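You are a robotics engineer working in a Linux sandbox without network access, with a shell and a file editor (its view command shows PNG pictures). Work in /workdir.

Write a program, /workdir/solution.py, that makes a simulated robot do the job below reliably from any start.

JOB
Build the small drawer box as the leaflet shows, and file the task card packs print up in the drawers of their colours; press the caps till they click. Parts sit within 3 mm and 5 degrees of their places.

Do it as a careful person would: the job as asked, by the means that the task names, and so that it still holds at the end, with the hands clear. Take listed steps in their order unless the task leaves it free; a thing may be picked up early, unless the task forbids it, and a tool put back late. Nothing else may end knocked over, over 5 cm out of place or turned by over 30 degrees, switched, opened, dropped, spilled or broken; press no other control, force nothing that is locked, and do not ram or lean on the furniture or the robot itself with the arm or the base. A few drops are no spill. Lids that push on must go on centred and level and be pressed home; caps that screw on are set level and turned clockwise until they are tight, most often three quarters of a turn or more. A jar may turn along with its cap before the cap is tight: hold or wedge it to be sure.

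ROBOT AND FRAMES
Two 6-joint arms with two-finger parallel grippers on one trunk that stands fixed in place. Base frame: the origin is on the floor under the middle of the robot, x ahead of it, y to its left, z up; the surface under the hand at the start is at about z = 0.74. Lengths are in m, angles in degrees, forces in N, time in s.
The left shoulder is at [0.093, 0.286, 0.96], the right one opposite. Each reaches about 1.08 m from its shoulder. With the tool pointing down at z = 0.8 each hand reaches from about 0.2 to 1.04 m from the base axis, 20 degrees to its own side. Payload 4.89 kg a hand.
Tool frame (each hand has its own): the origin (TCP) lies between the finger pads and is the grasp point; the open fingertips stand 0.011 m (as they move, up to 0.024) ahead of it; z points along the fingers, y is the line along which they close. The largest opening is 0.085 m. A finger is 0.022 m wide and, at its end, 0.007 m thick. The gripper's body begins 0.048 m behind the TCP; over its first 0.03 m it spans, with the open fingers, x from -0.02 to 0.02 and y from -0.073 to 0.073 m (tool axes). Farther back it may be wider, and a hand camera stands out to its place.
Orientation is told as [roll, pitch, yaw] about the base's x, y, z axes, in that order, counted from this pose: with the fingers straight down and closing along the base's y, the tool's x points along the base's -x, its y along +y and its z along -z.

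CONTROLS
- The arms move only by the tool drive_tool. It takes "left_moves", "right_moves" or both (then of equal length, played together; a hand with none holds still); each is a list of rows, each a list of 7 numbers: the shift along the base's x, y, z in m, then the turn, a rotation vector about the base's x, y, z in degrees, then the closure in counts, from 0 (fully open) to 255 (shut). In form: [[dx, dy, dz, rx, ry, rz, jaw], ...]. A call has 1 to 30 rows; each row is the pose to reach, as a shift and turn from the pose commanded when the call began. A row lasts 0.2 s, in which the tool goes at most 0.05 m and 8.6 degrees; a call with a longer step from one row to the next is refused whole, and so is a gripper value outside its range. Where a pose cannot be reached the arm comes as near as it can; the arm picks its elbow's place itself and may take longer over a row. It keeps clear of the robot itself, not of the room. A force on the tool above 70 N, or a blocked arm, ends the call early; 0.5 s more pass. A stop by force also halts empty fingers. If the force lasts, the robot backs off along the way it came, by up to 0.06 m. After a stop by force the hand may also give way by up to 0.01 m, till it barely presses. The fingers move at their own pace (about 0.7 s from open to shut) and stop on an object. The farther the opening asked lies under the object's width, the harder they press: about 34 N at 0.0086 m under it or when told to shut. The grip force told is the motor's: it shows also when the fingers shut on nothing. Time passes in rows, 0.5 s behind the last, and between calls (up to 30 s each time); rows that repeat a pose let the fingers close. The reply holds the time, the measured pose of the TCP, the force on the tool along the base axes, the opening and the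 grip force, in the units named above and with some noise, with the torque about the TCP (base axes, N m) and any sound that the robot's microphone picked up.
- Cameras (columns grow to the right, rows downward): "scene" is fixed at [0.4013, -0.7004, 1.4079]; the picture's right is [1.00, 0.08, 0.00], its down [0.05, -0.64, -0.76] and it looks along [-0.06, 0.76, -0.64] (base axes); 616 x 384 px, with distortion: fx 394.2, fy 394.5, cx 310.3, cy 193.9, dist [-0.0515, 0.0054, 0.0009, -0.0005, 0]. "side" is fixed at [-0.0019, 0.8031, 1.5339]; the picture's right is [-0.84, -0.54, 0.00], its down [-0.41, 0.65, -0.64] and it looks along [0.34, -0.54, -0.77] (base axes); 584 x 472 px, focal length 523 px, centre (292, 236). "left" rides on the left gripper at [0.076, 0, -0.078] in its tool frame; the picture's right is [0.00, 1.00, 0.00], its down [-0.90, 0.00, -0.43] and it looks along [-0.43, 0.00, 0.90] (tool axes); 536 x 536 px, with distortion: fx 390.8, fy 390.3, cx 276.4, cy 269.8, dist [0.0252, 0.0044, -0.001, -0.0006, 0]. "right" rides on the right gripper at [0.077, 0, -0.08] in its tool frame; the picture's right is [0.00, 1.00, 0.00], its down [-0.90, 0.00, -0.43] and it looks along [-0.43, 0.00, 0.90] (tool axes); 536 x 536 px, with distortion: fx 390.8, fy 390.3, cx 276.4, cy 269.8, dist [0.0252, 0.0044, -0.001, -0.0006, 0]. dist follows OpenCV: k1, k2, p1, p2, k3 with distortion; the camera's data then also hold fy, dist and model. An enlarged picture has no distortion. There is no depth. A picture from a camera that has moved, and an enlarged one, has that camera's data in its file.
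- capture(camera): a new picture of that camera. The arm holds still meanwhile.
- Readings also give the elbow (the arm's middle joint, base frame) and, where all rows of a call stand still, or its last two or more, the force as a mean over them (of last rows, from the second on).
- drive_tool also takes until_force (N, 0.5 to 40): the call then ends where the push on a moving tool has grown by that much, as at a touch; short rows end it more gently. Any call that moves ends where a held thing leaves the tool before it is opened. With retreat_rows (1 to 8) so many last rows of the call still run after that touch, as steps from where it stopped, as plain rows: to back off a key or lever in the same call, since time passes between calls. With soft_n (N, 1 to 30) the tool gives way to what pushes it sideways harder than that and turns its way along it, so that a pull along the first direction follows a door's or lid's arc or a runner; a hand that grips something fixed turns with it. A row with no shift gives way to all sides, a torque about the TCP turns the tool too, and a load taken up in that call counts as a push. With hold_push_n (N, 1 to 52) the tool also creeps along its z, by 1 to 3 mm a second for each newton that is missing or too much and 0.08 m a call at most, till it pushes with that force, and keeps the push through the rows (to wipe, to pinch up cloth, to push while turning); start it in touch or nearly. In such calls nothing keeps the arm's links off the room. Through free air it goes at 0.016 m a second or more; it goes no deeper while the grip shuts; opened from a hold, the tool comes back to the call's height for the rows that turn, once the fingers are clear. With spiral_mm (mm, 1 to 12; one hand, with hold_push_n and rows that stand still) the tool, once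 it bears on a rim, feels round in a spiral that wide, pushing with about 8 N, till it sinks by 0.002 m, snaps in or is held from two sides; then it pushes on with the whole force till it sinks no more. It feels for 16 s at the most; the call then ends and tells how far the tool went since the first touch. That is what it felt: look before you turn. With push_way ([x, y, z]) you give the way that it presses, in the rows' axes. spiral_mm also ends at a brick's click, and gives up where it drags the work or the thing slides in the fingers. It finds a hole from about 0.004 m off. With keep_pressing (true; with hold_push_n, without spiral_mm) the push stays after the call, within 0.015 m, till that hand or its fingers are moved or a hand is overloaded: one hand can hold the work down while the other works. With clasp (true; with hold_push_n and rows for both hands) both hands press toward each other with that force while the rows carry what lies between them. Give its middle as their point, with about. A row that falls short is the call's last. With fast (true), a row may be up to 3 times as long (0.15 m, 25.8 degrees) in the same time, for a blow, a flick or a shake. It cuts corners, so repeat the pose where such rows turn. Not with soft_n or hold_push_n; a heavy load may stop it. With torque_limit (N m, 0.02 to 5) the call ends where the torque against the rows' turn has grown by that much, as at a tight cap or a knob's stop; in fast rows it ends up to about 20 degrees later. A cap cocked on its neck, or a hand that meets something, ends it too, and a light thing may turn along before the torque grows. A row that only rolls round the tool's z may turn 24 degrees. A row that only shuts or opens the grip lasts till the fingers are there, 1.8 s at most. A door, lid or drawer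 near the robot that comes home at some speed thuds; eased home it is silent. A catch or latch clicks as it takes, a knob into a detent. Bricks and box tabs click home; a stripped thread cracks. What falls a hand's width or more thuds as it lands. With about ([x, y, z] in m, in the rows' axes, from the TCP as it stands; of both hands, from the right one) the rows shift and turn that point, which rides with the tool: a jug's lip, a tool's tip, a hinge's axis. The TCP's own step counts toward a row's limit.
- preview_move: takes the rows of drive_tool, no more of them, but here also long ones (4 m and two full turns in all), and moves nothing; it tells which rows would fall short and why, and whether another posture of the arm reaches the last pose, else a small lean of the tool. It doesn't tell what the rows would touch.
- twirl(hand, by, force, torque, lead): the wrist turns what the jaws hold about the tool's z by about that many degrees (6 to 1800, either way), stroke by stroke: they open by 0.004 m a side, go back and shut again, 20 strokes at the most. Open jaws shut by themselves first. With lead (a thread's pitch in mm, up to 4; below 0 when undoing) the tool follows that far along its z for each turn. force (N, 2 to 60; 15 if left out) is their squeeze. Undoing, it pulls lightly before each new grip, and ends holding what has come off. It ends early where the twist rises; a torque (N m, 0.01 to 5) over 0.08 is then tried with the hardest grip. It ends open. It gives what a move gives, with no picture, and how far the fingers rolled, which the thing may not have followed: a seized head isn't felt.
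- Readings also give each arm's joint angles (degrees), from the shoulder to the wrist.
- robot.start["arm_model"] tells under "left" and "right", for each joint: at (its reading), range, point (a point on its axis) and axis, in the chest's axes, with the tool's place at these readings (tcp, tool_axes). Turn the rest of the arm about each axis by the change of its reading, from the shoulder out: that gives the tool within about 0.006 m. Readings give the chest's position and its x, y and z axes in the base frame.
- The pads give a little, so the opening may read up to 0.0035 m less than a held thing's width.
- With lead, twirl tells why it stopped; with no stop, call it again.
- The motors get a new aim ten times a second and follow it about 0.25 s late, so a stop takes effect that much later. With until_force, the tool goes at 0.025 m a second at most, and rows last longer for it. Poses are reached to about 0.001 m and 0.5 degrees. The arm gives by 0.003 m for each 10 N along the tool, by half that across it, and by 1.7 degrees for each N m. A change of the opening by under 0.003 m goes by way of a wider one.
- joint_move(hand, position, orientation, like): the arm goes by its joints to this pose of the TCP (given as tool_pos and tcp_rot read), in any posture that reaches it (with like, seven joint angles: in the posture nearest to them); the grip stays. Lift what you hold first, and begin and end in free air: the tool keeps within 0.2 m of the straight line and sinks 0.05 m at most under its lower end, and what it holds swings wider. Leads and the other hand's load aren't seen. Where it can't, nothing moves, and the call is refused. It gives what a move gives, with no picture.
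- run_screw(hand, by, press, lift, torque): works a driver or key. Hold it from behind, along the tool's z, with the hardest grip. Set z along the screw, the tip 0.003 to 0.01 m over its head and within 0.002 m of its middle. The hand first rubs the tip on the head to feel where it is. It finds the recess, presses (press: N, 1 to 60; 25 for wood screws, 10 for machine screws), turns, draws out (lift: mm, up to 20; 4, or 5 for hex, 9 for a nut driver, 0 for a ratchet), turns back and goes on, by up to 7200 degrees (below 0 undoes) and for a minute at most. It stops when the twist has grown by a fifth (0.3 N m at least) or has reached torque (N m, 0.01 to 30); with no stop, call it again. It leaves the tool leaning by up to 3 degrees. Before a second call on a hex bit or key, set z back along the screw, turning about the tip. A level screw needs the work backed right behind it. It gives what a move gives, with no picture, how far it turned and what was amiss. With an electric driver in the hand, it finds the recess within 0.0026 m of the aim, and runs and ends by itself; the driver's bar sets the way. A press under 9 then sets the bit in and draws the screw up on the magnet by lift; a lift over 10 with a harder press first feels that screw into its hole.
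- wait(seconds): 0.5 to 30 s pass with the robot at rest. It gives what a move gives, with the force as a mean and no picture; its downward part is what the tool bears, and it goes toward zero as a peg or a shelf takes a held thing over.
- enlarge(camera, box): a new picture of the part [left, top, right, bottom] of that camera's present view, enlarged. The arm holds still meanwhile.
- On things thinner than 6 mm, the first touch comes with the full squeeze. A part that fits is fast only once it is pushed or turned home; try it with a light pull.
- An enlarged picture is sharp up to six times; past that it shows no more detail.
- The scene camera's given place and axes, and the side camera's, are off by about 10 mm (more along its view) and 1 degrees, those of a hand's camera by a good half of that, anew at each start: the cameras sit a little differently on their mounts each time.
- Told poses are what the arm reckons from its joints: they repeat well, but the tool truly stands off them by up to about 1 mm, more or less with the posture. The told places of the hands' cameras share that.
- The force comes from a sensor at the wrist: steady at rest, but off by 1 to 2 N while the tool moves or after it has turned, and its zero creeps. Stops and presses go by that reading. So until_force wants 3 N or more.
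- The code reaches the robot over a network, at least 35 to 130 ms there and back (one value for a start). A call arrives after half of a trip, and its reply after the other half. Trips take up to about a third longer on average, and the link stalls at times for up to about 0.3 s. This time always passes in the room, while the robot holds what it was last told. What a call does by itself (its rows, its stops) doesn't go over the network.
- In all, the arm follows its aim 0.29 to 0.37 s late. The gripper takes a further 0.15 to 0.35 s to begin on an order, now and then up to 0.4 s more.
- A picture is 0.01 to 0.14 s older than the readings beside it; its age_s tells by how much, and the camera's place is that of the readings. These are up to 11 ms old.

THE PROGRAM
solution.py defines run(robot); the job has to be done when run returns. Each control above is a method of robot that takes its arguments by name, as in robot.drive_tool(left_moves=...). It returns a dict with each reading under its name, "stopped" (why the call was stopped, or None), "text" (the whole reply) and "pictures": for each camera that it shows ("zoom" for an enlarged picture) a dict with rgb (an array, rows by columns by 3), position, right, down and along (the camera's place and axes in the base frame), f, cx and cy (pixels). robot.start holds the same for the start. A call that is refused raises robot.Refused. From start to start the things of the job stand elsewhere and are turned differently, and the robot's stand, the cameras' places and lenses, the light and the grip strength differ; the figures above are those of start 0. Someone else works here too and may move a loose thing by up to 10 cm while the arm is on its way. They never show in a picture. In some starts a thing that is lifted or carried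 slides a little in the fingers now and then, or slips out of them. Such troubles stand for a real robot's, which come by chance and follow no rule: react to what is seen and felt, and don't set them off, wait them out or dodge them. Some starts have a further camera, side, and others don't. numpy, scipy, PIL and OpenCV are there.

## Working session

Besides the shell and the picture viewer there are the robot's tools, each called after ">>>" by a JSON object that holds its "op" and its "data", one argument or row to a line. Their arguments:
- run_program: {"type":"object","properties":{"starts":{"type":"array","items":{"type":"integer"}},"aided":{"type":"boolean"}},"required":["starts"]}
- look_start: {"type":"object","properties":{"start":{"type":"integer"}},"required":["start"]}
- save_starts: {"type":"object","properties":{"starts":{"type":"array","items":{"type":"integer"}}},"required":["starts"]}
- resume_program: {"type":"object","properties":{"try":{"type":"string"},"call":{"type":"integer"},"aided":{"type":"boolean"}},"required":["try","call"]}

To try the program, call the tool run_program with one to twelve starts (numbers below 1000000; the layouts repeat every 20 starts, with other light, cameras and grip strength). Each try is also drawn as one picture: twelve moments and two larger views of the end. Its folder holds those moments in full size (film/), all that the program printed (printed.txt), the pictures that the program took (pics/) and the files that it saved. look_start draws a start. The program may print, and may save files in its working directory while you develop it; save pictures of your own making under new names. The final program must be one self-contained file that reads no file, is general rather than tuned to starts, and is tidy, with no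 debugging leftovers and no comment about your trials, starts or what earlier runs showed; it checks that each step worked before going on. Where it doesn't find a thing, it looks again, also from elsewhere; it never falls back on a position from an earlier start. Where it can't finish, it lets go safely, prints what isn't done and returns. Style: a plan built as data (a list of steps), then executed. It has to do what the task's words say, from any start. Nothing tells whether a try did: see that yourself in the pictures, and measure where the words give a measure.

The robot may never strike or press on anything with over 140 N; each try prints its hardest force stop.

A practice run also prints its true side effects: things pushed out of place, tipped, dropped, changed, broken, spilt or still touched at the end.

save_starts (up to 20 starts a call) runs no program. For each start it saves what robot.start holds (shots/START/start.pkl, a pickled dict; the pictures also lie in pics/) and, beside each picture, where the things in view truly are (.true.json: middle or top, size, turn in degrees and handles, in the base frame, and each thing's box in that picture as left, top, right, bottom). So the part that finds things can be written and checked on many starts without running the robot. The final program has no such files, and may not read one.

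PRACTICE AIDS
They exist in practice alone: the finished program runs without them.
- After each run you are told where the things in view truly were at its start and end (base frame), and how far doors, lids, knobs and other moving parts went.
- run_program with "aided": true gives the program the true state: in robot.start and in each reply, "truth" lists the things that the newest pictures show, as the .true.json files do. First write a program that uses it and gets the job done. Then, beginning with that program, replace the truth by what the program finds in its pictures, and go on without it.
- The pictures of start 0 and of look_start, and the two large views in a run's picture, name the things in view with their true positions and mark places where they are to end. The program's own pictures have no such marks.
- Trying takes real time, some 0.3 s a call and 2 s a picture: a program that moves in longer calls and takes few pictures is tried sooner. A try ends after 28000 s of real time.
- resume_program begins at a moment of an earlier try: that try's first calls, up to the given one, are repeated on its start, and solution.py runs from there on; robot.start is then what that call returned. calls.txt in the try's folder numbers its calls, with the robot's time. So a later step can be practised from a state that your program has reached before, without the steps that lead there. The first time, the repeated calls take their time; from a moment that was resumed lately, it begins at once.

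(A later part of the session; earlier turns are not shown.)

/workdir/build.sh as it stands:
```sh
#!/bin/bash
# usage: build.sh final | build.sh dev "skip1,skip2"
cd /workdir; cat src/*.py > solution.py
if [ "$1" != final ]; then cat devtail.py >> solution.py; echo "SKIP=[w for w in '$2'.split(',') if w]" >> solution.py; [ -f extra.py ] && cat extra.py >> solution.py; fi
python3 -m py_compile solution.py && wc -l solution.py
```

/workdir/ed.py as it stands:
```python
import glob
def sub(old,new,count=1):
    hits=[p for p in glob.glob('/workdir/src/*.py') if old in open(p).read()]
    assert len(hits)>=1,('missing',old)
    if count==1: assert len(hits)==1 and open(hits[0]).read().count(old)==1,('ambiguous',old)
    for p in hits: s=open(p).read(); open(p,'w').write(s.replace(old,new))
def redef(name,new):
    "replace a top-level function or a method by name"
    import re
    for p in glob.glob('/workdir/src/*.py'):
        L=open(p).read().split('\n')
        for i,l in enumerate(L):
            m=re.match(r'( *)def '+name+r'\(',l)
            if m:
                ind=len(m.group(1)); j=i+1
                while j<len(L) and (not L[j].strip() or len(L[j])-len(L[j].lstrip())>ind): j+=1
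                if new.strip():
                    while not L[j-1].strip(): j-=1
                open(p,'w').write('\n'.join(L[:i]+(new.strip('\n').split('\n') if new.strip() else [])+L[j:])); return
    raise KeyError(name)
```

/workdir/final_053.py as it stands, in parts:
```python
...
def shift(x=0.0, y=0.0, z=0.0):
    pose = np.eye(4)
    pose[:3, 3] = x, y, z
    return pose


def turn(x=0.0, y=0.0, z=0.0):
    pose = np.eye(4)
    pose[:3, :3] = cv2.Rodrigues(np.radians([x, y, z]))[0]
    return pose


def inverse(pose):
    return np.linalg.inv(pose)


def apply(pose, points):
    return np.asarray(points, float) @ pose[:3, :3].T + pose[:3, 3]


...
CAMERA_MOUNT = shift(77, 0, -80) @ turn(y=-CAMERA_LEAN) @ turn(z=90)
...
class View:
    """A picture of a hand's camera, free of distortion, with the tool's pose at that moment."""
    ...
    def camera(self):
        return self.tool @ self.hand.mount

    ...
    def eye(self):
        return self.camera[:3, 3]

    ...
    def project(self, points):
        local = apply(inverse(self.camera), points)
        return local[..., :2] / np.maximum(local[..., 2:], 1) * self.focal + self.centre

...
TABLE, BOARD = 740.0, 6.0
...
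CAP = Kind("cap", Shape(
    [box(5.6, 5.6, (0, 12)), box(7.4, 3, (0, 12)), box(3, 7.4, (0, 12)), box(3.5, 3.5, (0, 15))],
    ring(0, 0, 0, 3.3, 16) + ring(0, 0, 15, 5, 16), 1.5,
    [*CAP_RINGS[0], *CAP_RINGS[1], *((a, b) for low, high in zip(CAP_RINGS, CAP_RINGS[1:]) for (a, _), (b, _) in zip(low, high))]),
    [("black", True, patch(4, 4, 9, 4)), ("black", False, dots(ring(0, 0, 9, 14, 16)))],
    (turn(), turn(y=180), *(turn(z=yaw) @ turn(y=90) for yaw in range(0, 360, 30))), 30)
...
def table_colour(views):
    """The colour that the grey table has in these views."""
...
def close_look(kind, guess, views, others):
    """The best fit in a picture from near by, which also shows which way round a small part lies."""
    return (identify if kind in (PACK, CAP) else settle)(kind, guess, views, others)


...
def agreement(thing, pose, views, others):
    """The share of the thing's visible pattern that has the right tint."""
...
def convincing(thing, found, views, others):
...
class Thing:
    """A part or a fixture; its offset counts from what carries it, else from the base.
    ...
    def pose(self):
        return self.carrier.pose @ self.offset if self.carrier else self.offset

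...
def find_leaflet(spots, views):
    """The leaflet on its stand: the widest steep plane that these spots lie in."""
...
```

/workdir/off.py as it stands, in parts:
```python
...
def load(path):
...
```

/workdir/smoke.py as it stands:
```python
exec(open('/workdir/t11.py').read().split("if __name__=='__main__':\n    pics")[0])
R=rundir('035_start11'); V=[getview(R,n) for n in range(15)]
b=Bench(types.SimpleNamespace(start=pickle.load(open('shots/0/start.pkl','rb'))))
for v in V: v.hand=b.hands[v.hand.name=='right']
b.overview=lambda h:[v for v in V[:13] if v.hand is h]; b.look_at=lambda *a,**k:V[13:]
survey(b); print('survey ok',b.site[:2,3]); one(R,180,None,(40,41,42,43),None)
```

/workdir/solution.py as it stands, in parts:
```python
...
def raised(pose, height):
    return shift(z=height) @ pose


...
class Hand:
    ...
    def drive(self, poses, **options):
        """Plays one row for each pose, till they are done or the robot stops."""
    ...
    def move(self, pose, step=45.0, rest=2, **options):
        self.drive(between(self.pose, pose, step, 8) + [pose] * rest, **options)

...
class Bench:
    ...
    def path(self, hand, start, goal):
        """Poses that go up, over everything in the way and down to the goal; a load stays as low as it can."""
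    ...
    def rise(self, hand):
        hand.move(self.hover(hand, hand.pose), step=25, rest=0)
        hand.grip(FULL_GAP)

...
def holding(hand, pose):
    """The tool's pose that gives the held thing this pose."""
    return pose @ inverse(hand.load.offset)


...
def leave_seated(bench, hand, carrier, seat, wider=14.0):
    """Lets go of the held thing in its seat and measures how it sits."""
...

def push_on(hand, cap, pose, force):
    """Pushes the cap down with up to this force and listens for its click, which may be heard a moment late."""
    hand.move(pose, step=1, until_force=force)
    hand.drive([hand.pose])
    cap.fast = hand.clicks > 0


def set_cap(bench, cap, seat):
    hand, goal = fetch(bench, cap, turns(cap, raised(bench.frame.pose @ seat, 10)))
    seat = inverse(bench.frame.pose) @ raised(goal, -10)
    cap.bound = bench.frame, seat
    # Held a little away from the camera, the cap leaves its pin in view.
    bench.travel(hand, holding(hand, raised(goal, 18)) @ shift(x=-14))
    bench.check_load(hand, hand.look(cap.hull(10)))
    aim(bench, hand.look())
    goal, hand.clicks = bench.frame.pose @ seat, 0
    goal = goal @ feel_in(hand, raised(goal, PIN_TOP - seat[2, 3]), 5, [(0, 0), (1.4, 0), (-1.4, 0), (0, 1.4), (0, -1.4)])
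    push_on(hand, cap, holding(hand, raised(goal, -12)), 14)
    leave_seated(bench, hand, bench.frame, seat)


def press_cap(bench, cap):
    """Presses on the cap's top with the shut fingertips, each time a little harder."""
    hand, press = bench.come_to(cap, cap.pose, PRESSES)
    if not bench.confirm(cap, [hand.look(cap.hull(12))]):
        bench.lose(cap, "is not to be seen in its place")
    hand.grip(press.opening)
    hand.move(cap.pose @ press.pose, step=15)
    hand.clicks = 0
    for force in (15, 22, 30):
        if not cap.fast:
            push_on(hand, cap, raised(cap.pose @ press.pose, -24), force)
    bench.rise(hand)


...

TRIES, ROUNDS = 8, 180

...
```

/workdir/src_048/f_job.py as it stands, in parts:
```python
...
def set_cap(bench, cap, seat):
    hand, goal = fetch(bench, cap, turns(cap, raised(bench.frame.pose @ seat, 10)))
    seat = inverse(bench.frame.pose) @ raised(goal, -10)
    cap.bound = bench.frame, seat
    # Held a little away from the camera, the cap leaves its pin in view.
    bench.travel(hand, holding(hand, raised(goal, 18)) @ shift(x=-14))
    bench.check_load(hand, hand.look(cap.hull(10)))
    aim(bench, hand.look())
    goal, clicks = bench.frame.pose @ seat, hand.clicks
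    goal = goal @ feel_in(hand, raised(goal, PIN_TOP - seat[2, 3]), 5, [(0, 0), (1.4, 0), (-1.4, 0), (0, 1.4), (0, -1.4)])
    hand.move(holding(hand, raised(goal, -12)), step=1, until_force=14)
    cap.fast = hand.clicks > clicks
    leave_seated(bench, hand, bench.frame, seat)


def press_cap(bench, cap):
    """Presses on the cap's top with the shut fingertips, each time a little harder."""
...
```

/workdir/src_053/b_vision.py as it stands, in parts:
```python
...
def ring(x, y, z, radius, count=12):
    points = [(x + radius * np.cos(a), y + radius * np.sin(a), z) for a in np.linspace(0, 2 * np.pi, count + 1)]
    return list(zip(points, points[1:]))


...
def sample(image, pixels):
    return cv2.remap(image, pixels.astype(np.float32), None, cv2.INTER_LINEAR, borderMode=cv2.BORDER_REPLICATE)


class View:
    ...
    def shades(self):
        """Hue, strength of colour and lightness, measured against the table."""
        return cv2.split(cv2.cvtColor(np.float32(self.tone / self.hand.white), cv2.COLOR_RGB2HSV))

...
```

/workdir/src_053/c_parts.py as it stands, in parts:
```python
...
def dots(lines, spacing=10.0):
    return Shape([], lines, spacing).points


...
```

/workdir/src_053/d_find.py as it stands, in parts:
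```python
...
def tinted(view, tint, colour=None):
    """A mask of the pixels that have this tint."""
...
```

```bash
cd /workdir && grep -n "^def convincing" -A12 final_053.py | cut -d- -f2-; grep -n "^def tinted" -A22 final_053.py | cut -d- -f2-; grep -n "def shades" -A8 final_053.py | cut -d- -f2-; grep -n "^def table_colour" -A12 final_053.py | cut -d- -f2-; grep -n "def stays" -A10 final_053.py | cut -d- -f2-
cat > t26.py <<'E'
import json,types,sys,glob,importlib
S=importlib.import_module(sys.argv[1]); globals().update({k:v for k,v in vars(S).items() if not k.startswith('__')})
np.set_printoptions(precision=2,suppress=True,linewidth=170)
hand=types.SimpleNamespace(name='left',mount=CAMERA_MOUNT,gap=85.,pose=np.eye(4),white=np.ones(3)*180,load=None)
def V(n):
    f=glob.glob(f'runs/053_start1032/pics/{n}_*.json')[0]; p=json.load(open(f)); p['rgb']=cv2.imread(f[:-4]+'png')[:,:,::-1]
    C=np.eye(4); C[:3,:3]=Rotation.from_matrix(np.c_[p['right'],p['down'],p['along']]).as_matrix(); C[:3,3]=np.array(p['position'])*1000
    hand.pose=C@inverse(hand.mount); return View(hand,p)
far=[V(n) for n in (1040,1043,1046,1049)]
first=[V(f.split('/')[-1].split('_')[0]) for f in sorted(glob.glob('runs/053_start1032/pics/0[0-3]?_left.json'))[1:5]]
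hand.white=table_colour(first); print('white',hand.white)
for n in (1054,1070,1087):
    z=V(n); print(z.size); d=z.camera[:3,:3]@np.r_[(z.size*np.array([165/320,150/320])-z.centre)/z.focal,1]; c=z.eye+d*(TABLE+8-z.eye[2])/d[2]
    g=shift(*c)@turn(z=172)@turn(y=90)@shift(z=-7.5)
    t=Thing(CAP,None,g); f=close_look(CAP,g,[z],[])
    print(n,c,'support',f.support,f.count,'agree',agreement(t,f.pose,[z],[]),convincing(t,f,[z],[]),f.pose[:3,2],apply(f.pose,[0,0,7.5]))
    px=np.round(z.project(apply(f.pose,CAP.pattern[0][2]))).astype(int); print(z.rgb[px[:,1],px[:,0]].mean(0), np.median(z.rgb.reshape(-1,3),axis=0))
print(find_leaflet.__doc__)
E
python3 t26.py final_053; grep -n "def screens" -A8 final_053.py | cut -d- -f2-;  grep -n "^def find_leaflet" -A32 final_053.py | cut -d- -f2-
```

```text
1047:def convincing(thing, found, views, others):
    if thing.carrier:
        return found.support > (0.6 if len(views) > 1 and thing.kind is BACK else 0.72)
    if thing.kind is CAP and abs(found.pose[2, 2]) < 0.7 and views:
        # The end of a black plug looks much like a cap on its side, but more black adjoins it.
        around = dots(ring(*apply(found.pose, CAP.middle), 14.5, 32))[None]
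        black = [sample(np.float32(tinted(view, "black") * view.open_area), view.project(around)) for view in views]
        return found.support - np.mean(black) > 0.71
    if found.support > 0.8 and found.evidence > 40:
        return True
    return found.support > (0.6 if thing.kind is SIDE else 0.66) and agreement(thing, found.pose, views, others) > 0.5


827:def tinted(view, tint, colour=None):
    """A mask of the pixels that have this tint."""
    hue, strength, light = view.shades
    navy = (np.abs(hue - 230) < 14) & (strength > 0.24) & (light < 0.95)
    if tint == "navy":
        return navy
    if tint == "white":
        return (strength < 0.2) & (light > 0.6)
    if tint == "metal":
        return (strength < 0.22) & (light > 0.25)
    if tint == "wood":
        return (np.abs(hue - 38) < 9) & (strength > 0.2) & (strength < 0.5) & (light > 0.3)
    if tint == "black":
        span = int(36 * view.focal[0] / (view.eye[2] - TABLE))
        ground = cv2.morphologyEx(light, cv2.MORPH_CLOSE, np.ones((span, span), np.uint8))
        return (light < np.minimum(0.62, 0.66 * ground)) & (light * strength < 0.11) & ~navy
    middle, width, least = HUES[colour]
    if tint == "strong":
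        return (np.abs(wrap(hue - middle)) < width) & (strength > least) & (light > 0.06) & ~(navy & (hue > 219))
    faint = (np.abs(wrap(hue - middle)) < width + 15) & (strength > 0.04)
    if tint == "faint":
        return faint & (strength > 0.08) & (light > 0.15) & ~navy & ((np.abs(hue - 31) > 11) | (strength > 0.53))
    return faint & (strength < least) & (light > 0.45)
353:    def shades(self):
        """Hue, strength of colour and lightness, measured against the table."""
        return cv2.split(cv2.cvtColor(np.float32(self.tone / self.hand.white), cv2.COLOR_RGB2HSV))

    @cached_property
    def steepness(self):
        """A weight for each pixel that is high where it looks straight down past the fingers."""
        rays = self.rays(np.dstack(np.meshgrid(*map(np.arange, self.size))))
        return np.float32(np.clip(-rays[..., 2], 0, 1) ** 8 * self.open_area)
815:def table_colour(views):
    """The colour that the grey table has in these views."""
    pixels = np.vstack([view.tone[view.open_area > 0][::7] for view in views])
    light = pixels.max(axis=1)
    pixels = pixels[(light > np.percentile(light, 35)) & (light < 250)]
    casts, cast = np.log(pixels[:, ::2] + 1) - np.log(pixels[:, 1:2] + 1), np.zeros(2)
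    for radius in (np.inf, 0.2, 0.12, 0.08, 0.05, 0.05):
        near = np.linalg.norm(casts - cast, axis=1) < radius
        cast = np.median(casts[near], axis=0)
    return np.median(pixels[near], axis=0)


def tinted(view, tint, colour=None):
1446:    def stays(self, thing, view, slack=3.5):
        found = fit(thing.kind.shape, thing.pose, [view], (2, 2, 1, 1, 1, 2), self.screens(thing))
        return found.evidence > -20 and distance(found.pose, thing.pose) < slack

    def take(self, thing, goals, holds):
        """Grips the thing so that it can go to one of the goals; gives the hand and that goal, if there are such."""
        thing.bed()
        choice = self.choose(thing, goals, holds)
        if not choice:
            return None
        hand, grip, goal = choice
white [126.13 130.61 125.35]
[536 536]
1054 [561.2   45.02 748.  ] support 0.9230769230769231 78 agree 1.0 False [-0.99  0.11 -0.  ] [566.75  43.61 732.84]
[11.11 12.44 11.22] [71. 72. 67.]
[536 536]
1070 [561.36  46.22 748.  ] support 0.9090909090909091 77 agree 1.0 False [-0.99  0.1  -0.01] [566.24  43.72 734.1 ]
[10.44 11.56 10.56] [69. 70. 65.]
[536 536]
1087 [561.53  46.07 748.  ] support 0.8571428571428571 77 agree 1.0 False [-1.    0.1  -0.01] [566.04  44.06 734.61]
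[ 9.89 10.56 10.11] [65. 66. 61.]
The leaflet on its stand: the widest steep plane that these spots lie in.
1192:    def screens(self, thing):
        """What may hide this thing from a camera."""
        return [(other.kind.shape, other.pose) for other in self.known() if other is not thing]

    def gaps(self, points, *ignored):
        """How near these points come to each thing, where that is under 50 mm."""
        gaps = [50.0]
        for thing in self.around(*ignored):
            hull = thing.hull(50)
1126:def find_leaflet(spots, views):
    """The leaflet on its stand: the widest steep plane that these spots lie in."""
    spots = spots[(np.abs(spots[:, 2] - TABLE - 180) < 145) & (np.abs(spots[:, 1] - 80) < 450)]
    sparse = spots[np.unique(np.round(spots / 20), axis=0, return_index=True)[1]]
    best = []
    for a, b, c in np.random.default_rng(0).choice(sparse, (3000, 3)) if len(sparse) else []:
        normal = unit(np.cross(b - a, c - a))
        near = sparse[np.abs((sparse - a) @ normal) < 4]
        if 0.3 < abs(normal[2]) < 0.7 and len(near) > len(best):
            best = near
    if len(best) < 10:
        raise Setback("the leaflet is not to be seen")
    normal = np.linalg.svd(best - best.mean(axis=0), full_matrices=False)[2][2]
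    normal *= np.sign(normal[2])
    across = unit(np.cross([0, 0, 1], normal))
    pose = shift(*best.mean(axis=0))
    pose[:3, :3] = np.c_[across, np.cross(normal, across), normal]
    pose = pose @ shift(y=(TABLE - pose[2, 3]) / pose[2, 1])
    # The navy plan view in the bottom row tells where the sheet lies within its plane.
    offsets = np.arange(-180, 181, 4)
    points = np.array([apply(pose @ shift(x), LEAFLET_PLAN_VIEW) for x in offsets])
    navy = sum(sample(np.float32(tinted(view, "navy") * view.open_area), view.project(points)) for view in views)
    return Thing(LEAFLET, offset=pose @ shift(offsets[navy.mean(axis=1).argmax()]), lost=False)


def find_boards(views, middle):
    """The wooden boards that lie on the table round this point."""
    wood = np.uint8(chart(views, "wood", None, TABLE + BOARD) > 0.5)
    wood = cv2.morphologyEx(wood, cv2.MORPH_OPEN, np.ones((5, 5), np.uint8))
    count, labels = cv2.connectedComponents(cv2.dilate(wood, np.ones((5, 5), np.uint8)))
    boards = []
    for label in range(1, count):
        cells = np.argwhere((labels == label) & (wood > 0))[:, ::-1] * CELL + CHART_CORNER
```

```bash
cd /workdir && cat >> t26.py <<'E'
around=dots(ring(*apply(f.pose,CAP.middle),14.5,32))
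m=tinted(z,'black'); print('black round',np.mean(sample(np.float32(m*z.open_area),z.project(around[None]))))
im=np.uint8(np.clip(z.rgb*2.5,0,255))[:,:,::-1].copy(); im2=im.copy(); im2[m]=(0,0,200)
for p in z.project(around):
    for i in (im,im2): cv2.circle(i,tuple(int(x) for x in p),2,(0,255,255),-1)
cv2.imwrite('v/m.png',np.hstack([im,im2]))
light=z.shades[2]; print(np.sort(sample(light,z.project(around[None])).ravel())[::6], np.median(sample(light,z.project(apply(f.pose,CAP.pattern[0][2])[None]))))
E
python3 t26.py final_053 | tail -3
```

```text
The leaflet on its stand: the widest steep plane that these spots lie in.
black round 0.3408203
[0.32 0.36 0.39 0.49 0.5  0.54] 0.07708956
```

View /workdir/v/m.png

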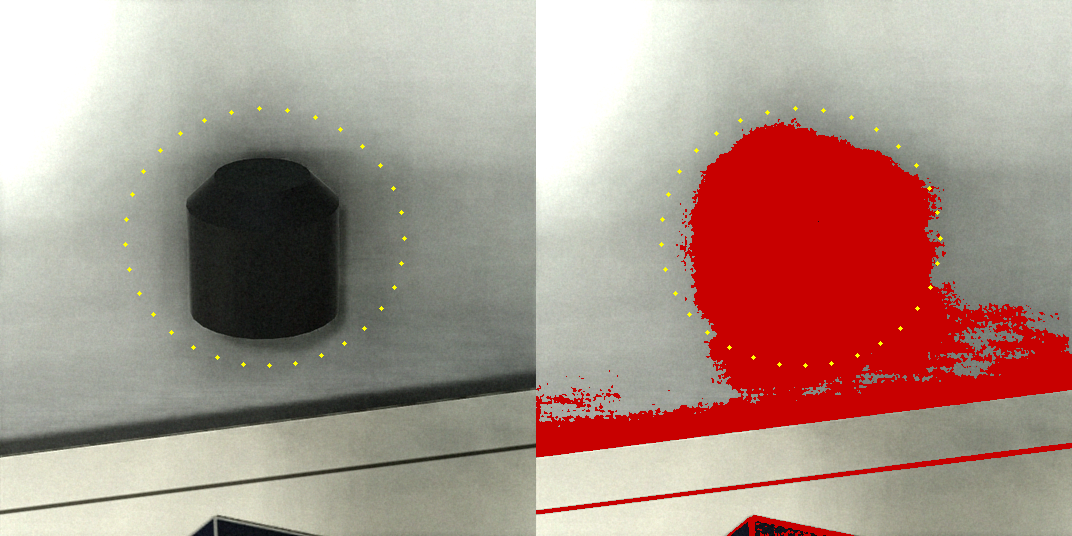

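```bash
cd /workdir && cat > /tmp/e.py <<'E'
import sys; sys.path.insert(0,'/workdir')
from ed import *
sub('''        # The end of a black plug looks much like a cap on its side, but more black adjoins it.
        around = dots(ring(*apply(found.pose, CAP.middle), 14.5, 32))[None]
        black = [sample(np.float32(tinted(view, "black") * view.open_area), view.project(around)) for view in views]
        return found.support - np.mean(black) > 0.71
''','''        # The end of a black plug looks much like a cap on its side, but more black adjoins it.
        return found.support - np.mean([black_around(found.pose, view) for view in views]) > 0.71
''')
sub('''def convincing(thing, found, views, others):
''','''def black_around(pose, view):
    """The share of a ring round a cap in this pose that is black like the cap, and not just in shadow."""
    inner, outer = (view.project(dots(ring(*apply(pose, CAP.middle), radius, 32))[None]) for radius in (4, 14.5))
    light = view.shades[2]
    black = tinted(view, "black") & (light < 2.5 * sample(light, inner).mean())
    return sample(np.float32(black * view.open_area), outer).mean()


def convincing(thing, found, views, others):
''')
sub('''def push_on(hand, cap, pose, force):
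    """Pushes the cap down with up to this force and listens for its click, which may be heard a moment late."""
    hand.move(pose, step=1, until_force=force)
    hand.drive([hand.pose])
    cap.fast = hand.clicks > 0


def set_cap(bench, cap, seat):
''','''def set_cap(bench, cap, seat):
    """Pushes the cap onto its pin and listens for the click, which may come only as the fingers let go."""
''')
sub('''    push_on(hand, cap, holding(hand, raised(goal, -12)), 14)
    leave_seated(bench, hand, bench.frame, seat)
''','''    hand.move(holding(hand, raised(goal, -12)), step=1, until_force=14)
    try:
        leave_seated(bench, hand, bench.frame, seat)
    finally:
        cap.fast = hand.clicks > 0
''')
sub('''        if not cap.fast:
            push_on(hand, cap, raised(cap.pose @ press.pose, -24), force)
    bench.rise(hand)
''','''        if hand.clicks <= 0:
            hand.move(raised(cap.pose @ press.pose, -24), step=1, until_force=force)
    bench.rise(hand)
    cap.fast = hand.clicks > 0
''')
sub("TRIES, ROUNDS = 8, 180","TRIES, ROUNDS = 9, 180")
E
python3 /tmp/e.py && ./build.sh final && cp solution.py final_055.py && cp -r src src_055 && (python3 t26.py final_055 | grep support | cut -c1-110 & python3 smoke.py & python3 mock.py 5 2>&1 | tail -2; wait); python3 -m pyflakes solution.py 2>&1 | head -3; grep -n "push_on\|push_on(" solution.py; grep -n "def release" -A8 solution.py
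```

```text
2168 solution.py
1054 [561.2   45.02 748.  ] support 0.9230769230769231 78 agree 1.0 True [-0.99  0.11 -0.  ] [566.75  43.61 73
1070 [561.36  46.22 748.  ] support 0.9090909090909091 77 agree 1.0 True [-0.99  0.1  -0.01] [566.24  43.72 73
1087 [561.53  46.07 748.  ] support 0.8571428571428571 77 agree 1.0 True [-1.    0.1  -0.01] [566.04  44.06 73
5 1 ['pink pack'] [517.58  95.66] rows 4035 cpu 41
survey ok [454.03  24.94]
035_start11 180 side panel True 5s err [   1. -180.   -0.] tilt 18 0.47/1787 c15 e12 | 0.87/1785 c1 e1
python3.13: No module named pyflakes
1500:    def release(self, hand, carrier=None, wider=14.0):
1501-        thing, hand.load = hand.load, None
1502-        thing.put(thing.pose, carrier)
1503-        hand.grip(min(hand.gap + wider, FULL_GAP))
1504-
1505-
1506-# ---------------------------------------------------------------- places
1507-
1508-LANE = Kind("lane", Shape([box(88, 76, (0, 30)), box(66, (-184, 0), (0, 30))], []), [])
```

```bash
cd /workdir && cmp solution.py final_055.py && echo same; ls runs | tail -3
```

```text
same
053_start1038
053_start1039
054_start1035
```

>>> {"op": "run_program", "data": {
  "starts": [1041,1043,1044,1046,1048,1049,1052,1053,1055,1057]
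}}

```text
start 1041: the program ran to its end; ended at 1435 s after 813 calls; force stops 0; side effects: none; picture: runs/055_start1041/film.png
truly, at the start (base frame, m): drawer box frame middle [0.417, -0.002, 0.818], turned -32.0 degrees; side panel middle [0.485, -0.174, 0.81], turned -90.0 degrees; side panel middle [0.485, -0.254, 0.81], turned -90.0 degrees; back panel middle [0.485, -0.212, 0.81], turned -90.0 degrees; green card drawer middle [0.416, 0.18, 0.76], turned -90.0 degrees; green task card pack middle [0.275, -0.333, 0.755], turned -92.0 degrees; green task card pack middle [0.28, -0.551, 0.749], turned 73.0 degrees; yellow card drawer middle [0.265, 0.37, 0.76], turned 123.0 degrees; yellow task card pack middle [0.261, 0.033, 0.749], turned -21.0 degrees; yellow task card pack middle [0.228, -0.23, 0.755], turned -87.0 degrees; pink card drawer middle [0.419, 0.399, 0.76], turned -96.0 degrees; pink task card pack middle [0.388, -0.31, 0.755], turned 81.0 degrees; pink task card pack middle [0.355, -0.129, 0.753], turned 100.0 degrees; blue card drawer middle [0.291, 0.18, 0.76], turned -90.0 degrees; blue task card pack middle [0.378, -0.485, 0.752], turned 136.0 degrees; blue task card pack middle [0.242, -0.076, 0.749], turned -142.0 degrees
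truly, at the end (base frame, m): drawer box frame middle [0.478, -0.003, 0.818], turned -89.0 degrees; side panel middle [0.477, 0.052, 0.816], turned -89.0 degrees; side panel middle [0.479, -0.057, 0.816], turned 91.0 degrees; back panel middle [0.526, -0.002, 0.816], turned 1.0 degrees; green card drawer middle [0.47, -0.003, 0.766], turned -89.0 degrees; green task card pack middle [0.48, -0.027, 0.765], turned -90.0 degrees; green task card pack middle [0.478, 0.023, 0.765], turned -88.0 degrees; yellow card drawer middle [0.47, -0.004, 0.799], turned -89.0 degrees; yellow task card pack middle [0.478, -0.03, 0.798], turned -90.0 degrees; yellow task card pack middle [0.476, 0.022, 0.798], turned -89.0 degrees; pink card drawer middle [0.47, -0.003, 0.832], turned -89.0 degrees; pink task card pack middle [0.477, -0.027, 0.831], turned -91.0 degrees; pink task card pack middle [0.476, 0.023, 0.831], turned -89.0 degrees; blue card drawer middle [0.469, -0.003, 0.865], turned -89.0 degrees; blue task card pack middle [0.478, 0.023, 0.864], turned -88.0 degrees; blue task card pack middle [0.479, -0.028, 0.864], turned -88.0 degrees
The box is built and the packs are filed.

start 1043: the program ran to its end; ended at 1494 s after 830 calls; force stops 0; side effects: none; picture: runs/055_start1043/film.png
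truly, at the start (base frame, m): drawer box frame middle [0.508, 0.185, 0.818], turned -108.0 degrees; side panel middle [0.585, 0.026, 0.81], turned -90.0 degrees; side panel middle [0.585, -0.054, 0.81], turned -90.0 degrees; back panel middle [0.585, -0.012, 0.81], turned -90.0 degrees; green card drawer middle [0.684, 0.568, 0.757], turned 84.0 degrees; green task card pack middle [0.35, -0.135, 0.755], turned 102.0 degrees; green task card pack middle [0.375, 0.133, 0.749], turned 91.0 degrees; yellow card drawer middle [0.373, 0.578, 0.76], turned 143.0 degrees; yellow task card pack middle [0.32, 0.041, 0.754], turned 69.0 degrees; yellow task card pack middle [0.422, -0.298, 0.749], turned 106.0 degrees; pink card drawer middle [0.533, 0.577, 0.76], turned 52.0 degrees; pink task card pack middle [0.32, -0.21, 0.754], turned -1.0 degrees; pink task card pack middle [0.481, -0.083, 0.755], turned -11.0 degrees; blue card drawer middle [0.441, 0.359, 0.76], turned 21.0 degrees; blue task card pack middle [0.367, 0.207, 0.749], turned 59.0 degrees; blue task card pack middle [0.469, -0.209, 0.755], turned 61.0 degrees
truly, at the end (base frame, m): drawer box frame middle [0.605, 0.195, 0.818], turned -90.0 degrees; side panel middle [0.606, 0.249, 0.816], turned -90.0 degrees; side panel middle [0.605, 0.14, 0.816], turned 90.0 degrees; back panel middle [0.653, 0.194, 0.816], turned 180.0 degrees; green card drawer middle [0.598, 0.195, 0.766], turned -90.0 degrees; green task card pack middle [0.606, 0.22, 0.765], turned -89.0 degrees; green task card pack middle [0.606, 0.169, 0.765], turned -91.0 degrees; yellow card drawer middle [0.597, 0.195, 0.799], turned -90.0 degrees; yellow task card pack middle [0.604, 0.168, 0.798], turned -91.0 degrees; yellow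 task card pack middle [0.604, 0.221, 0.798], turned -89.0 degrees; pink card drawer middle [0.598, 0.194, 0.832], turned -91.0 degrees; pink task card pack middle [0.605, 0.168, 0.831], turned -91.0 degrees; pink task card pack middle [0.606, 0.22, 0.831], turned -90.0 degrees; blue card drawer middle [0.597, 0.194, 0.865], turned -90.0 degrees; blue task card pack middle [0.606, 0.169, 0.864], turned -91.0 degrees; blue task card pack middle [0.607, 0.219, 0.864], turned -89.0 degrees
While trying to start the pink drawer on its runners: something slipped out of the left hand.
The box is built and the packs are filed.

start 1044: the program ran to its end; ended at 1487 s after 852 calls; force stops 0; side effects: none; picture: runs/055_start1044/film.png
truly, at the start (base frame, m): drawer box frame middle [0.461, 0.18, 0.818], turned -90.0 degrees; side panel middle [0.485, 0.026, 0.81], turned -90.0 degrees; side panel middle [0.485, -0.054, 0.81], turned -90.0 degrees; back panel middle [0.485, -0.012, 0.81], turned -90.0 degrees; green card drawer middle [0.567, 0.484, 0.758], turned -71.0 degrees; green task card pack middle [0.252, -0.161, 0.755], turned 26.0 degrees; green task card pack middle [0.451, -0.221, 0.755], turned 167.0 degrees; yellow card drawer middle [0.32, 0.516, 0.76], turned -69.0 degrees; yellow task card pack middle [0.228, 0.013, 0.755], turned -126.0 degrees; yellow task card pack middle [0.371, -0.256, 0.754], turned 15.0 degrees; pink card drawer middle [0.278, 0.236, 0.757], turned -46.0 degrees; pink task card pack middle [0.259, -0.277, 0.752], turned -122.0 degrees; pink task card pack middle [0.37, 0.019, 0.755], turned -88.0 degrees; blue card drawer middle [0.291, 0.38, 0.76], turned -90.0 degrees; blue task card pack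 middle [0.419, -0.12, 0.755], turned 108.0 degrees; blue task card pack middle [0.272, 0.104, 0.749], turned 137.0 degrees
truly, at the end (base frame, m): drawer box frame middle [0.478, 0.201, 0.818], turned -90.0 degrees; side panel middle [0.478, 0.255, 0.816], turned -90.0 degrees; side panel middle [0.478, 0.146, 0.816], turned 90.0 degrees; back panel middle [0.525, 0.201, 0.816], turned 0.0 degrees; green card drawer middle [0.47, 0.2, 0.766], turned -90.0 degrees; green task card pack middle [0.479, 0.225, 0.765], turned -90.0 degrees; green task card pack middle [0.478, 0.175, 0.765], turned -91.0 degrees; yellow card drawer middle [0.47, 0.201, 0.799], turned -90.0 degrees; yellow task card pack middle [0.477, 0.226, 0.798], turned -89.0 degrees; yellow task card pack middle [0.477, 0.175, 0.798], turned -91.0 degrees; pink card drawer middle [0.47, 0.201, 0.832], turned -90.0 degrees; pink task card pack middle [0.478, 0.177, 0.831], turned -90.0 degrees; pink task card pack middle [0.477, 0.227, 0.831], turned -90.0 degrees; blue card drawer middle [0.47, 0.201, 0.865], turned -90.0 degrees; blue task card pack middle [0.479, 0.176, 0.864], turned -90.0 degrees; blue task card pack middle [0.478, 0.226, 0.864], turned -91.0 degrees
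The box is built and the packs are filed.

start 1046: the program ran to its end; ended at 1430 s after 799 calls; force stops 0; side effects: none; picture: runs/055_start1046/film.png
truly, at the start (base frame, m): drawer box frame middle [0.484, 0.114, 0.818], turned 106.0 degrees; side panel middle [0.535, -0.024, 0.81], turned -90.0 degrees; side panel middle [0.535, -0.104, 0.81], turned -90.0 degrees; back panel middle [0.535, -0.062, 0.81], turned -90.0 degrees; green card drawer middle [0.604, 0.462, 0.759], turned -77.0 degrees; green task card pack middle [0.291, -0.199, 0.755], turned -49.0 degrees; green task card pack middle [0.443, -0.135, 0.755], turned 90.0 degrees; yellow card drawer middle [0.339, 0.562, 0.76], turned -92.0 degrees; yellow task card pack middle [0.339, -0.103, 0.755], turned -172.0 degrees; yellow task card pack middle [0.426, -0.35, 0.749], turned -178.0 degrees; pink card drawer middle [0.466, 0.48, 0.76], turned -90.0 degrees; pink task card pack middle [0.311, -0.296, 0.755], turned 27.0 degrees; pink task card pack middle [0.311, 0.105, 0.749], turned -36.0 degrees; blue card drawer middle [0.321, 0.409, 0.76], turned -67.0 degrees; blue task card pack middle [0.276, -0.103, 0.755], turned 7.0 degrees; blue task card pack middle [0.431, -0.217, 0.755], turned 161.0 degrees
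truly, at the end (base frame, m): drawer box frame middle [0.505, 0.125, 0.818], turned -90.0 degrees; side panel middle [0.505, 0.179, 0.816], turned -90.0 degrees; side panel middle [0.505, 0.07, 0.816], turned 90.0 degrees; back panel middle [0.552, 0.125, 0.816], turned 0.0 degrees; green card drawer middle [0.496, 0.125, 0.766], turned -90.0 degrees; green task card pack middle [0.504, 0.15, 0.765], turned -90.0 degrees; green task card pack middle [0.505, 0.099, 0.765], turned -90.0 degrees; yellow card drawer middle [0.496, 0.125, 0.799], turned -90.0 degrees; yellow task card pack middle [0.503, 0.15, 0.798], turned -90.0 degrees; yellow task card pack middle [0.503, 0.101, 0.798], turned -91.0 degrees; pink card drawer middle [0.496, 0.124, 0.832], turned -90.0 degrees; pink task card pack middle [0.504, 0.1, 0.831], turned -90.0 degrees; pink task card pack middle [0.504, 0.15, 0.831], turned -90.0 degrees; blue card drawer middle [0.496, 0.125, 0.865], turned -90.0 degrees; blue task card pack middle [0.505, 0.099, 0.864], turned -91.0 degrees; blue task card pack middle [0.505, 0.149, 0.864], turned -90.0 degrees
While trying to file pink pack 2: the pink pack is not where it was seen.
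The box is built and the packs are filed.

start 1048: the program ran to its end; ended at 1393 s after 824 calls; force stops 0; side effects: none; picture: runs/055_start1048/film.png
truly, at the start (base frame, m): drawer box frame middle [0.631, 0.156, 0.818], turned 84.0 degrees; side panel middle [0.635, 0.026, 0.81], turned -90.0 degrees; side panel middle [0.635, -0.054, 0.81], turned -90.0 degrees; back panel middle [0.635, -0.012, 0.81], turned -90.0 degrees; green card drawer middle [0.566, 0.38, 0.76], turned -90.0 degrees; green task card pack middle [0.379, -0.063, 0.755], turned -84.0 degrees; green task card pack middle [0.463, 0.145, 0.749], turned 33.0 degrees; yellow card drawer middle [0.433, 0.579, 0.76], turned -113.0 degrees; yellow task card pack middle [0.483, -0.215, 0.755], turned 92.0 degrees; yellow task card pack middle [0.531, -0.054, 0.755], turned 100.0 degrees; pink card drawer middle [0.566, 0.53, 0.76], turned -90.0 degrees; pink task card pack middle [0.423, -0.341, 0.749], turned 87.0 degrees; pink task card pack middle [0.675, -0.106, 0.755], turned -107.0 degrees; blue card drawer middle [0.392, 0.426, 0.76], turned -101.0 degrees; blue task card pack middle [0.547, -0.318, 0.749], turned -81.0 degrees; blue task card pack middle [0.52, -0.133, 0.755], turned -88.0 degrees
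truly, at the end (base frame, m): drawer box frame middle [0.55, 0.176, 0.818], turned -90.0 degrees; side panel middle [0.551, 0.23, 0.816], turned -90.0 degrees; side panel middle [0.55, 0.122, 0.816], turned 90.0 degrees; back panel middle [0.598, 0.176, 0.816], turned 0.0 degrees; green card drawer middle [0.542, 0.176, 0.766], turned -90.0 degrees; green task card pack middle [0.551, 0.202, 0.765], turned -89.0 degrees; green task card pack middle [0.55, 0.151, 0.765], turned -91.0 degrees; yellow card drawer middle [0.542, 0.176, 0.799], turned -91.0 degrees; yellow task card pack middle [0.55, 0.151, 0.798], turned -91.0 degrees; yellow task card pack middle [0.55, 0.201, 0.798], turned -90.0 degrees; pink card drawer middle [0.542, 0.177, 0.832], turned -91.0 degrees; pink task card pack middle [0.549, 0.151, 0.831], turned -91.0 degrees; pink task card pack middle [0.55, 0.203, 0.831], turned -90.0 degrees; blue card drawer middle [0.542, 0.176, 0.865], turned -90.0 degrees; blue task card pack middle [0.55, 0.202, 0.864], turned -90.0 degrees; blue task card pack middle [0.551, 0.151, 0.864], turned -90.0 degrees
While trying to file green pack 2: the green drawer is not where it was.
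The box is built and the packs are filed.

start 1049: the program ran to its end; ended at 1296 s after 770 calls; force stops 0; side effects: none; picture: runs/055_start1049/film.png
truly, at the start (base frame, m): drawer box frame middle [0.575, 0.025, 0.818], turned 3.0 degrees; side panel middle [0.585, -0.124, 0.81], turned -90.0 degrees; side panel middle [0.585, -0.204, 0.81], turned -90.0 degrees; back panel middle [0.585, -0.162, 0.81], turned -90.0 degrees; green card drawer middle [0.573, 0.176, 0.76], turned 154.0 degrees; green task card pack middle [0.388, -0.058, 0.752], turned 11.0 degrees; green task card pack middle [0.47, -0.22, 0.755], turned -132.0 degrees; yellow card drawer middle [0.391, 0.38, 0.76], turned -90.0 degrees; yellow task card pack middle [0.322, -0.142, 0.755], turned -74.0 degrees; yellow task card pack middle [0.434, -0.426, 0.752], turned 115.0 degrees; pink card drawer middle [0.516, 0.38, 0.76], turned -90.0 degrees; pink task card pack middle [0.348, -0.314, 0.755], turned -116.0 degrees; pink task card pack middle [0.47, -0.131, 0.755], turned -88.0 degrees; blue card drawer middle [0.359, 0.176, 0.76], turned -172.0 degrees; blue task card pack middle [0.45, -0.333, 0.755], turned 85.0 degrees; blue task card pack middle [0.753, -0.232, 0.749], turned -150.0 degrees
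truly, at the end (base frame, m): drawer box frame middle [0.496, 0.026, 0.818], turned -91.0 degrees; side panel middle [0.496, -0.028, 0.816], turned 89.0 degrees; side panel middle [0.497, 0.08, 0.816], turned -91.0 degrees; back panel middle [0.544, 0.025, 0.816], turned -1.0 degrees; green card drawer middle [0.488, 0.026, 0.766], turned -91.0 degrees; green task card pack middle [0.497, 0.051, 0.765], turned -90.0 degrees; green task card pack middle [0.496, 0.001, 0.765], turned -91.0 degrees; yellow card drawer middle [0.488, 0.026, 0.799], turned -91.0 degrees; yellow task card pack middle [0.495, 0.0, 0.798], turned -91.0 degrees; yellow task card pack middle [0.496, 0.051, 0.798], turned -90.0 degrees; pink card drawer middle [0.487, 0.026, 0.832], turned -91.0 degrees; pink task card pack middle [0.496, 0.052, 0.831], turned -90.0 degrees; pink task card pack middle [0.494, 0.001, 0.831], turned -91.0 degrees; blue card drawer middle [0.488, 0.026, 0.865], turned -91.0 degrees; blue task card pack middle [0.497, 0.002, 0.864], turned -91.0 degrees; blue task card pack middle [0.497, 0.052, 0.864], turned -90.0 degrees
The box is built and the packs are filed.

start 1052: the program ran to its end; ended at 1443 s after 869 calls; force stops 0; side effects: none; picture: runs/055_start1052/film.png
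truly, at the start (base frame, m): drawer box frame middle [0.471, 0.067, 0.818], turned -176.0 degrees; side panel middle [0.485, -0.124, 0.81], turned -90.0 degrees; side panel middle [0.485, -0.204, 0.81], turned -90.0 degrees; back panel middle [0.485, -0.162, 0.81], turned -90.0 degrees; green card drawer middle [0.273, 0.082, 0.754], turned -12.0 degrees; green task card pack middle [0.247, -0.473, 0.749], turned 69.0 degrees; green task card pack middle [0.324, -0.192, 0.755], turned -28.0 degrees; yellow card drawer middle [0.265, 0.431, 0.76], turned -72.0 degrees; yellow task card pack middle [0.337, -0.278, 0.755], turned -94.0 degrees; yellow task card pack middle [0.364, -0.464, 0.749], turned -78.0 degrees; pink card drawer middle [0.449, 0.392, 0.76], turned -94.0 degrees; pink task card pack middle [0.299, -0.378, 0.755], turned 102.0 degrees; pink task card pack middle [0.339, -0.067, 0.752], turned 98.0 degrees; blue card drawer middle [0.291, 0.23, 0.76], turned -90.0 degrees; blue task card pack middle [0.239, -0.288, 0.755], turned -94.0 degrees; blue task card pack middle [0.25, -0.037, 0.749], turned 0.0 degrees
truly, at the end (base frame, m): drawer box frame middle [0.469, 0.029, 0.818], turned -92.0 degrees; side panel middle [0.471, 0.083, 0.816], turned -92.0 degrees; side panel middle [0.468, -0.026, 0.816], turned 88.0 degrees; back panel middle [0.517, 0.027, 0.816], turned -2.0 degrees; green card drawer middle [0.461, 0.029, 0.766], turned -91.0 degrees; green task card pack middle [0.471, 0.053, 0.765], turned -91.0 degrees; green task card pack middle [0.469, 0.003, 0.765], turned -91.0 degrees; yellow card drawer middle [0.461, 0.028, 0.799], turned -92.0 degrees; yellow task card pack middle [0.466, 0.002, 0.798], turned -92.0 degrees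; yellow task card pack middle [0.469, 0.053, 0.798], turned -90.0 degrees; pink card drawer middle [0.461, 0.028, 0.832], turned -92.0 degrees; pink task card pack middle [0.468, 0.003, 0.831], turned -92.0 degrees; pink task card pack middle [0.468, 0.054, 0.831], turned -91.0 degrees; blue card drawer middle [0.461, 0.029, 0.865], turned -91.0 degrees; blue task card pack middle [0.47, 0.055, 0.864], turned -92.0 degrees; blue task card pack middle [0.47, 0.003, 0.864], turned -91.0 degrees
While trying to file yellow pack 2: the yellow pack is not to be seen in its place.
The box is built and the packs are filed.

start 1053: the program ran to its end; ended at 1579 s after 916 calls; force stops 0; side effects: none; picture: runs/055_start1053/film.png
truly, at the start (base frame, m): drawer box frame middle [0.528, 0.155, 0.818], turned -96.0 degrees; side panel middle [0.535, -0.024, 0.81], turned -90.0 degrees; side panel middle [0.535, -0.104, 0.81], turned -90.0 degrees; back panel middle [0.535, -0.062, 0.81], turned -90.0 degrees; green card drawer middle [0.483, 0.328, 0.76], turned -89.0 degrees; green task card pack middle [0.423, 0.027, 0.752], turned 93.0 degrees; green task card pack middle [0.281, -0.314, 0.753], turned 98.0 degrees; yellow card drawer middle [0.307, 0.552, 0.76], turned -34.0 degrees; yellow task card pack middle [0.332, 0.022, 0.753], turned -75.0 degrees; yellow task card pack middle [0.303, -0.097, 0.755], turned 132.0 degrees; pink card drawer middle [0.625, 0.415, 0.758], turned -87.0 degrees; pink task card pack middle [0.309, -0.228, 0.755], turned 90.0 degrees; pink task card pack middle [0.396, 0.126, 0.749], turned 27.0 degrees; blue card drawer middle [0.341, 0.347, 0.76], turned -17.0 degrees; blue task card pack middle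 [0.485, -0.381, 0.749], turned -106.0 degrees; blue task card pack middle [0.42, -0.183, 0.755], turned -88.0 degrees
truly, at the end (base frame, m): drawer box frame middle [0.487, 0.145, 0.818], turned -90.0 degrees; side panel middle [0.488, 0.2, 0.816], turned -90.0 degrees; side panel middle [0.487, 0.091, 0.816], turned 90.0 degrees; back panel middle [0.534, 0.144, 0.816], turned 0.0 degrees; green card drawer middle [0.479, 0.145, 0.766], turned -90.0 degrees; green task card pack middle [0.487, 0.12, 0.765], turned -91.0 degrees; green task card pack middle [0.488, 0.171, 0.765], turned -90.0 degrees; yellow card drawer middle [0.479, 0.145, 0.799], turned -91.0 degrees; yellow task card pack middle [0.486, 0.119, 0.798], turned -91.0 degrees; yellow task card pack middle [0.487, 0.17, 0.798], turned -90.0 degrees; pink card drawer middle [0.478, 0.145, 0.832], turned -90.0 degrees; pink task card pack middle [0.485, 0.17, 0.831], turned -90.0 degrees; pink task card pack middle [0.485, 0.12, 0.831], turned -91.0 degrees; blue card drawer middle [0.478, 0.145, 0.865], turned -91.0 degrees; blue task card pack middle [0.488, 0.17, 0.864], turned -91.0 degrees; blue task card pack middle [0.487, 0.119, 0.864], turned -91.0 degrees
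While trying to stand the frame with its front to the robot: something slipped out of the left hand.
While trying to start the green drawer on its runners: the green drawer is not where it was seen.
While trying to file green pack 1: something slipped out of the left hand.
While trying to start the yellow drawer on its runners: something slipped out of the left hand.
The box is built and the packs are filed.

start 1055: the program ran to its end; ended at 1564 s after 895 calls; force stops 0; side effects: none; picture: runs/055_start1055/film.png
truly, at the start (base frame, m): drawer box frame middle [0.463, 0.024, 0.818], turned -177.0 degrees; side panel middle [0.535, -0.124, 0.81], turned -90.0 degrees; side panel middle [0.535, -0.204, 0.81], turned -90.0 degrees; back panel middle [0.535, -0.162, 0.81], turned -90.0 degrees; green card drawer middle [0.487, 0.181, 0.76], turned 12.0 degrees; green task card pack middle [0.341, -0.269, 0.755], turned 101.0 degrees; green task card pack middle [0.42, -0.207, 0.755], turned -88.0 degrees; yellow card drawer middle [0.306, 0.353, 0.76], turned -93.0 degrees; yellow task card pack middle [0.277, -0.177, 0.755], turned -90.0 degrees; yellow task card pack middle [0.339, -0.473, 0.749], turned -56.0 degrees; pink card drawer middle [0.466, 0.38, 0.76], turned -90.0 degrees; pink task card pack middle [0.306, -0.072, 0.753], turned 116.0 degrees; pink task card pack middle [0.539, -0.408, 0.753], turned 93.0 degrees; blue card drawer middle [0.342, 0.23, 0.76], turned -90.0 degrees; blue task card pack middle [0.298, 0.018, 0.749], turned -149.0 degrees; blue task card pack middle [0.507, -0.269, 0.755], turned 169.0 degrees
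truly, at the end (base frame, m): drawer box frame middle [0.521, 0.015, 0.818], turned -90.0 degrees; side panel middle [0.521, 0.069, 0.816], turned -90.0 degrees; side panel middle [0.521, -0.039, 0.816], turned 90.0 degrees; back panel middle [0.568, 0.014, 0.816], turned 0.0 degrees; green card drawer middle [0.512, 0.015, 0.766], turned -90.0 degrees; green task card pack middle [0.522, -0.01, 0.765], turned -91.0 degrees; green task card pack middle [0.521, 0.04, 0.765], turned -89.0 degrees; yellow card drawer middle [0.512, 0.015, 0.799], turned -90.0 degrees; yellow task card pack middle [0.519, -0.011, 0.798], turned -90.0 degrees; yellow task card pack middle [0.52, 0.039, 0.798], turned -89.0 degrees; pink card drawer middle [0.512, 0.015, 0.832], turned -90.0 degrees; pink task card pack middle [0.519, 0.04, 0.831], turned -89.0 degrees; pink task card pack middle [0.519, -0.009, 0.831], turned -91.0 degrees; blue card drawer middle [0.512, 0.014, 0.865], turned -90.0 degrees; blue task card pack middle [0.521, -0.011, 0.864], turned -90.0 degrees; blue task card pack middle [0.52, 0.04, 0.864], turned -89.0 degrees
While trying to file green pack 2: the green drawer is not where it was.
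While trying to start the pink drawer on its runners: something slipped out of the left hand.
The box is built and the packs are filed.

start 1057: the program ran to its end; ended at 1672 s after 940 calls; force stops 0; side effects: none; picture: runs/055_start1057/film.png
truly, at the start (base frame, m): drawer box frame middle [0.514, 0.05, 0.818], turned -87.0 degrees; side panel middle [0.535, -0.074, 0.81], turned -90.0 degrees; side panel middle [0.535, -0.154, 0.81], turned -90.0 degrees; back panel middle [0.535, -0.112, 0.81], turned -90.0 degrees; green card drawer middle [0.482, 0.277, 0.76], turned -89.0 degrees; green task card pack middle [0.286, -0.25, 0.755], turned 173.0 degrees; green task card pack middle [0.42, -0.157, 0.755], turned -88.0 degrees; yellow card drawer middle [0.319, 0.371, 0.76], turned 9.0 degrees; yellow task card pack middle [0.3, 0.013, 0.749], turned -61.0 degrees; yellow task card pack middle [0.42, -0.309, 0.755], turned -88.0 degrees; pink card drawer middle [0.479, 0.427, 0.76], turned -89.0 degrees; pink task card pack middle [0.409, -0.419, 0.749], turned 29.0 degrees; pink task card pack middle [0.278, -0.159, 0.755], turned 114.0 degrees; blue card drawer middle [0.346, 0.204, 0.76], turned 113.0 degrees; blue task card pack middle [0.318, -0.354, 0.754], turned 28.0 degrees; blue task card pack middle [0.377, -0.245, 0.755], turned -106.0 degrees
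truly, at the end (base frame, m): drawer box frame middle [0.476, 0.07, 0.818], turned -91.0 degrees; side panel middle [0.478, 0.124, 0.816], turned -91.0 degrees; side panel middle [0.476, 0.015, 0.816], turned 89.0 degrees; back panel middle [0.524, 0.069, 0.816], turned -1.0 degrees; green card drawer middle [0.469, 0.07, 0.766], turned -91.0 degrees; green task card pack middle [0.479, 0.095, 0.765], turned -91.0 degrees; green task card pack middle [0.478, 0.044, 0.765], turned -92.0 degrees; yellow card drawer middle [0.469, 0.069, 0.799], turned -91.0 degrees; yellow task card pack middle [0.477, 0.094, 0.798], turned -91.0 degrees; yellow task card pack middle [0.477, 0.045, 0.798], turned -92.0 degrees; pink card drawer middle [0.469, 0.07, 0.832], turned -91.0 degrees; pink task card pack middle [0.477, 0.046, 0.831], turned -92.0 degrees; pink task card pack middle [0.477, 0.095, 0.831], turned -90.0 degrees; blue card drawer middle [0.469, 0.069, 0.865], turned -91.0 degrees; blue task card pack middle [0.48, 0.094, 0.864], turned -91.0 degrees; blue task card pack middle [0.48, 0.044, 0.864], turned -91.0 degrees
While trying to start the green drawer on its runners: something slipped out of the left hand.
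While trying to set the top plate on the pins: something slipped out of the right hand.
While trying to set cap 1 on its pin: the cap is not where it was seen.
While trying to set cap 3 on its pin: the cap lies otherwise than it seemed.
While trying to set cap 4 on its pin: the cap is out of reach.
While trying to set cap 4 on its pin: the cap is out of reach.
The box is built and the packs are filed.
```

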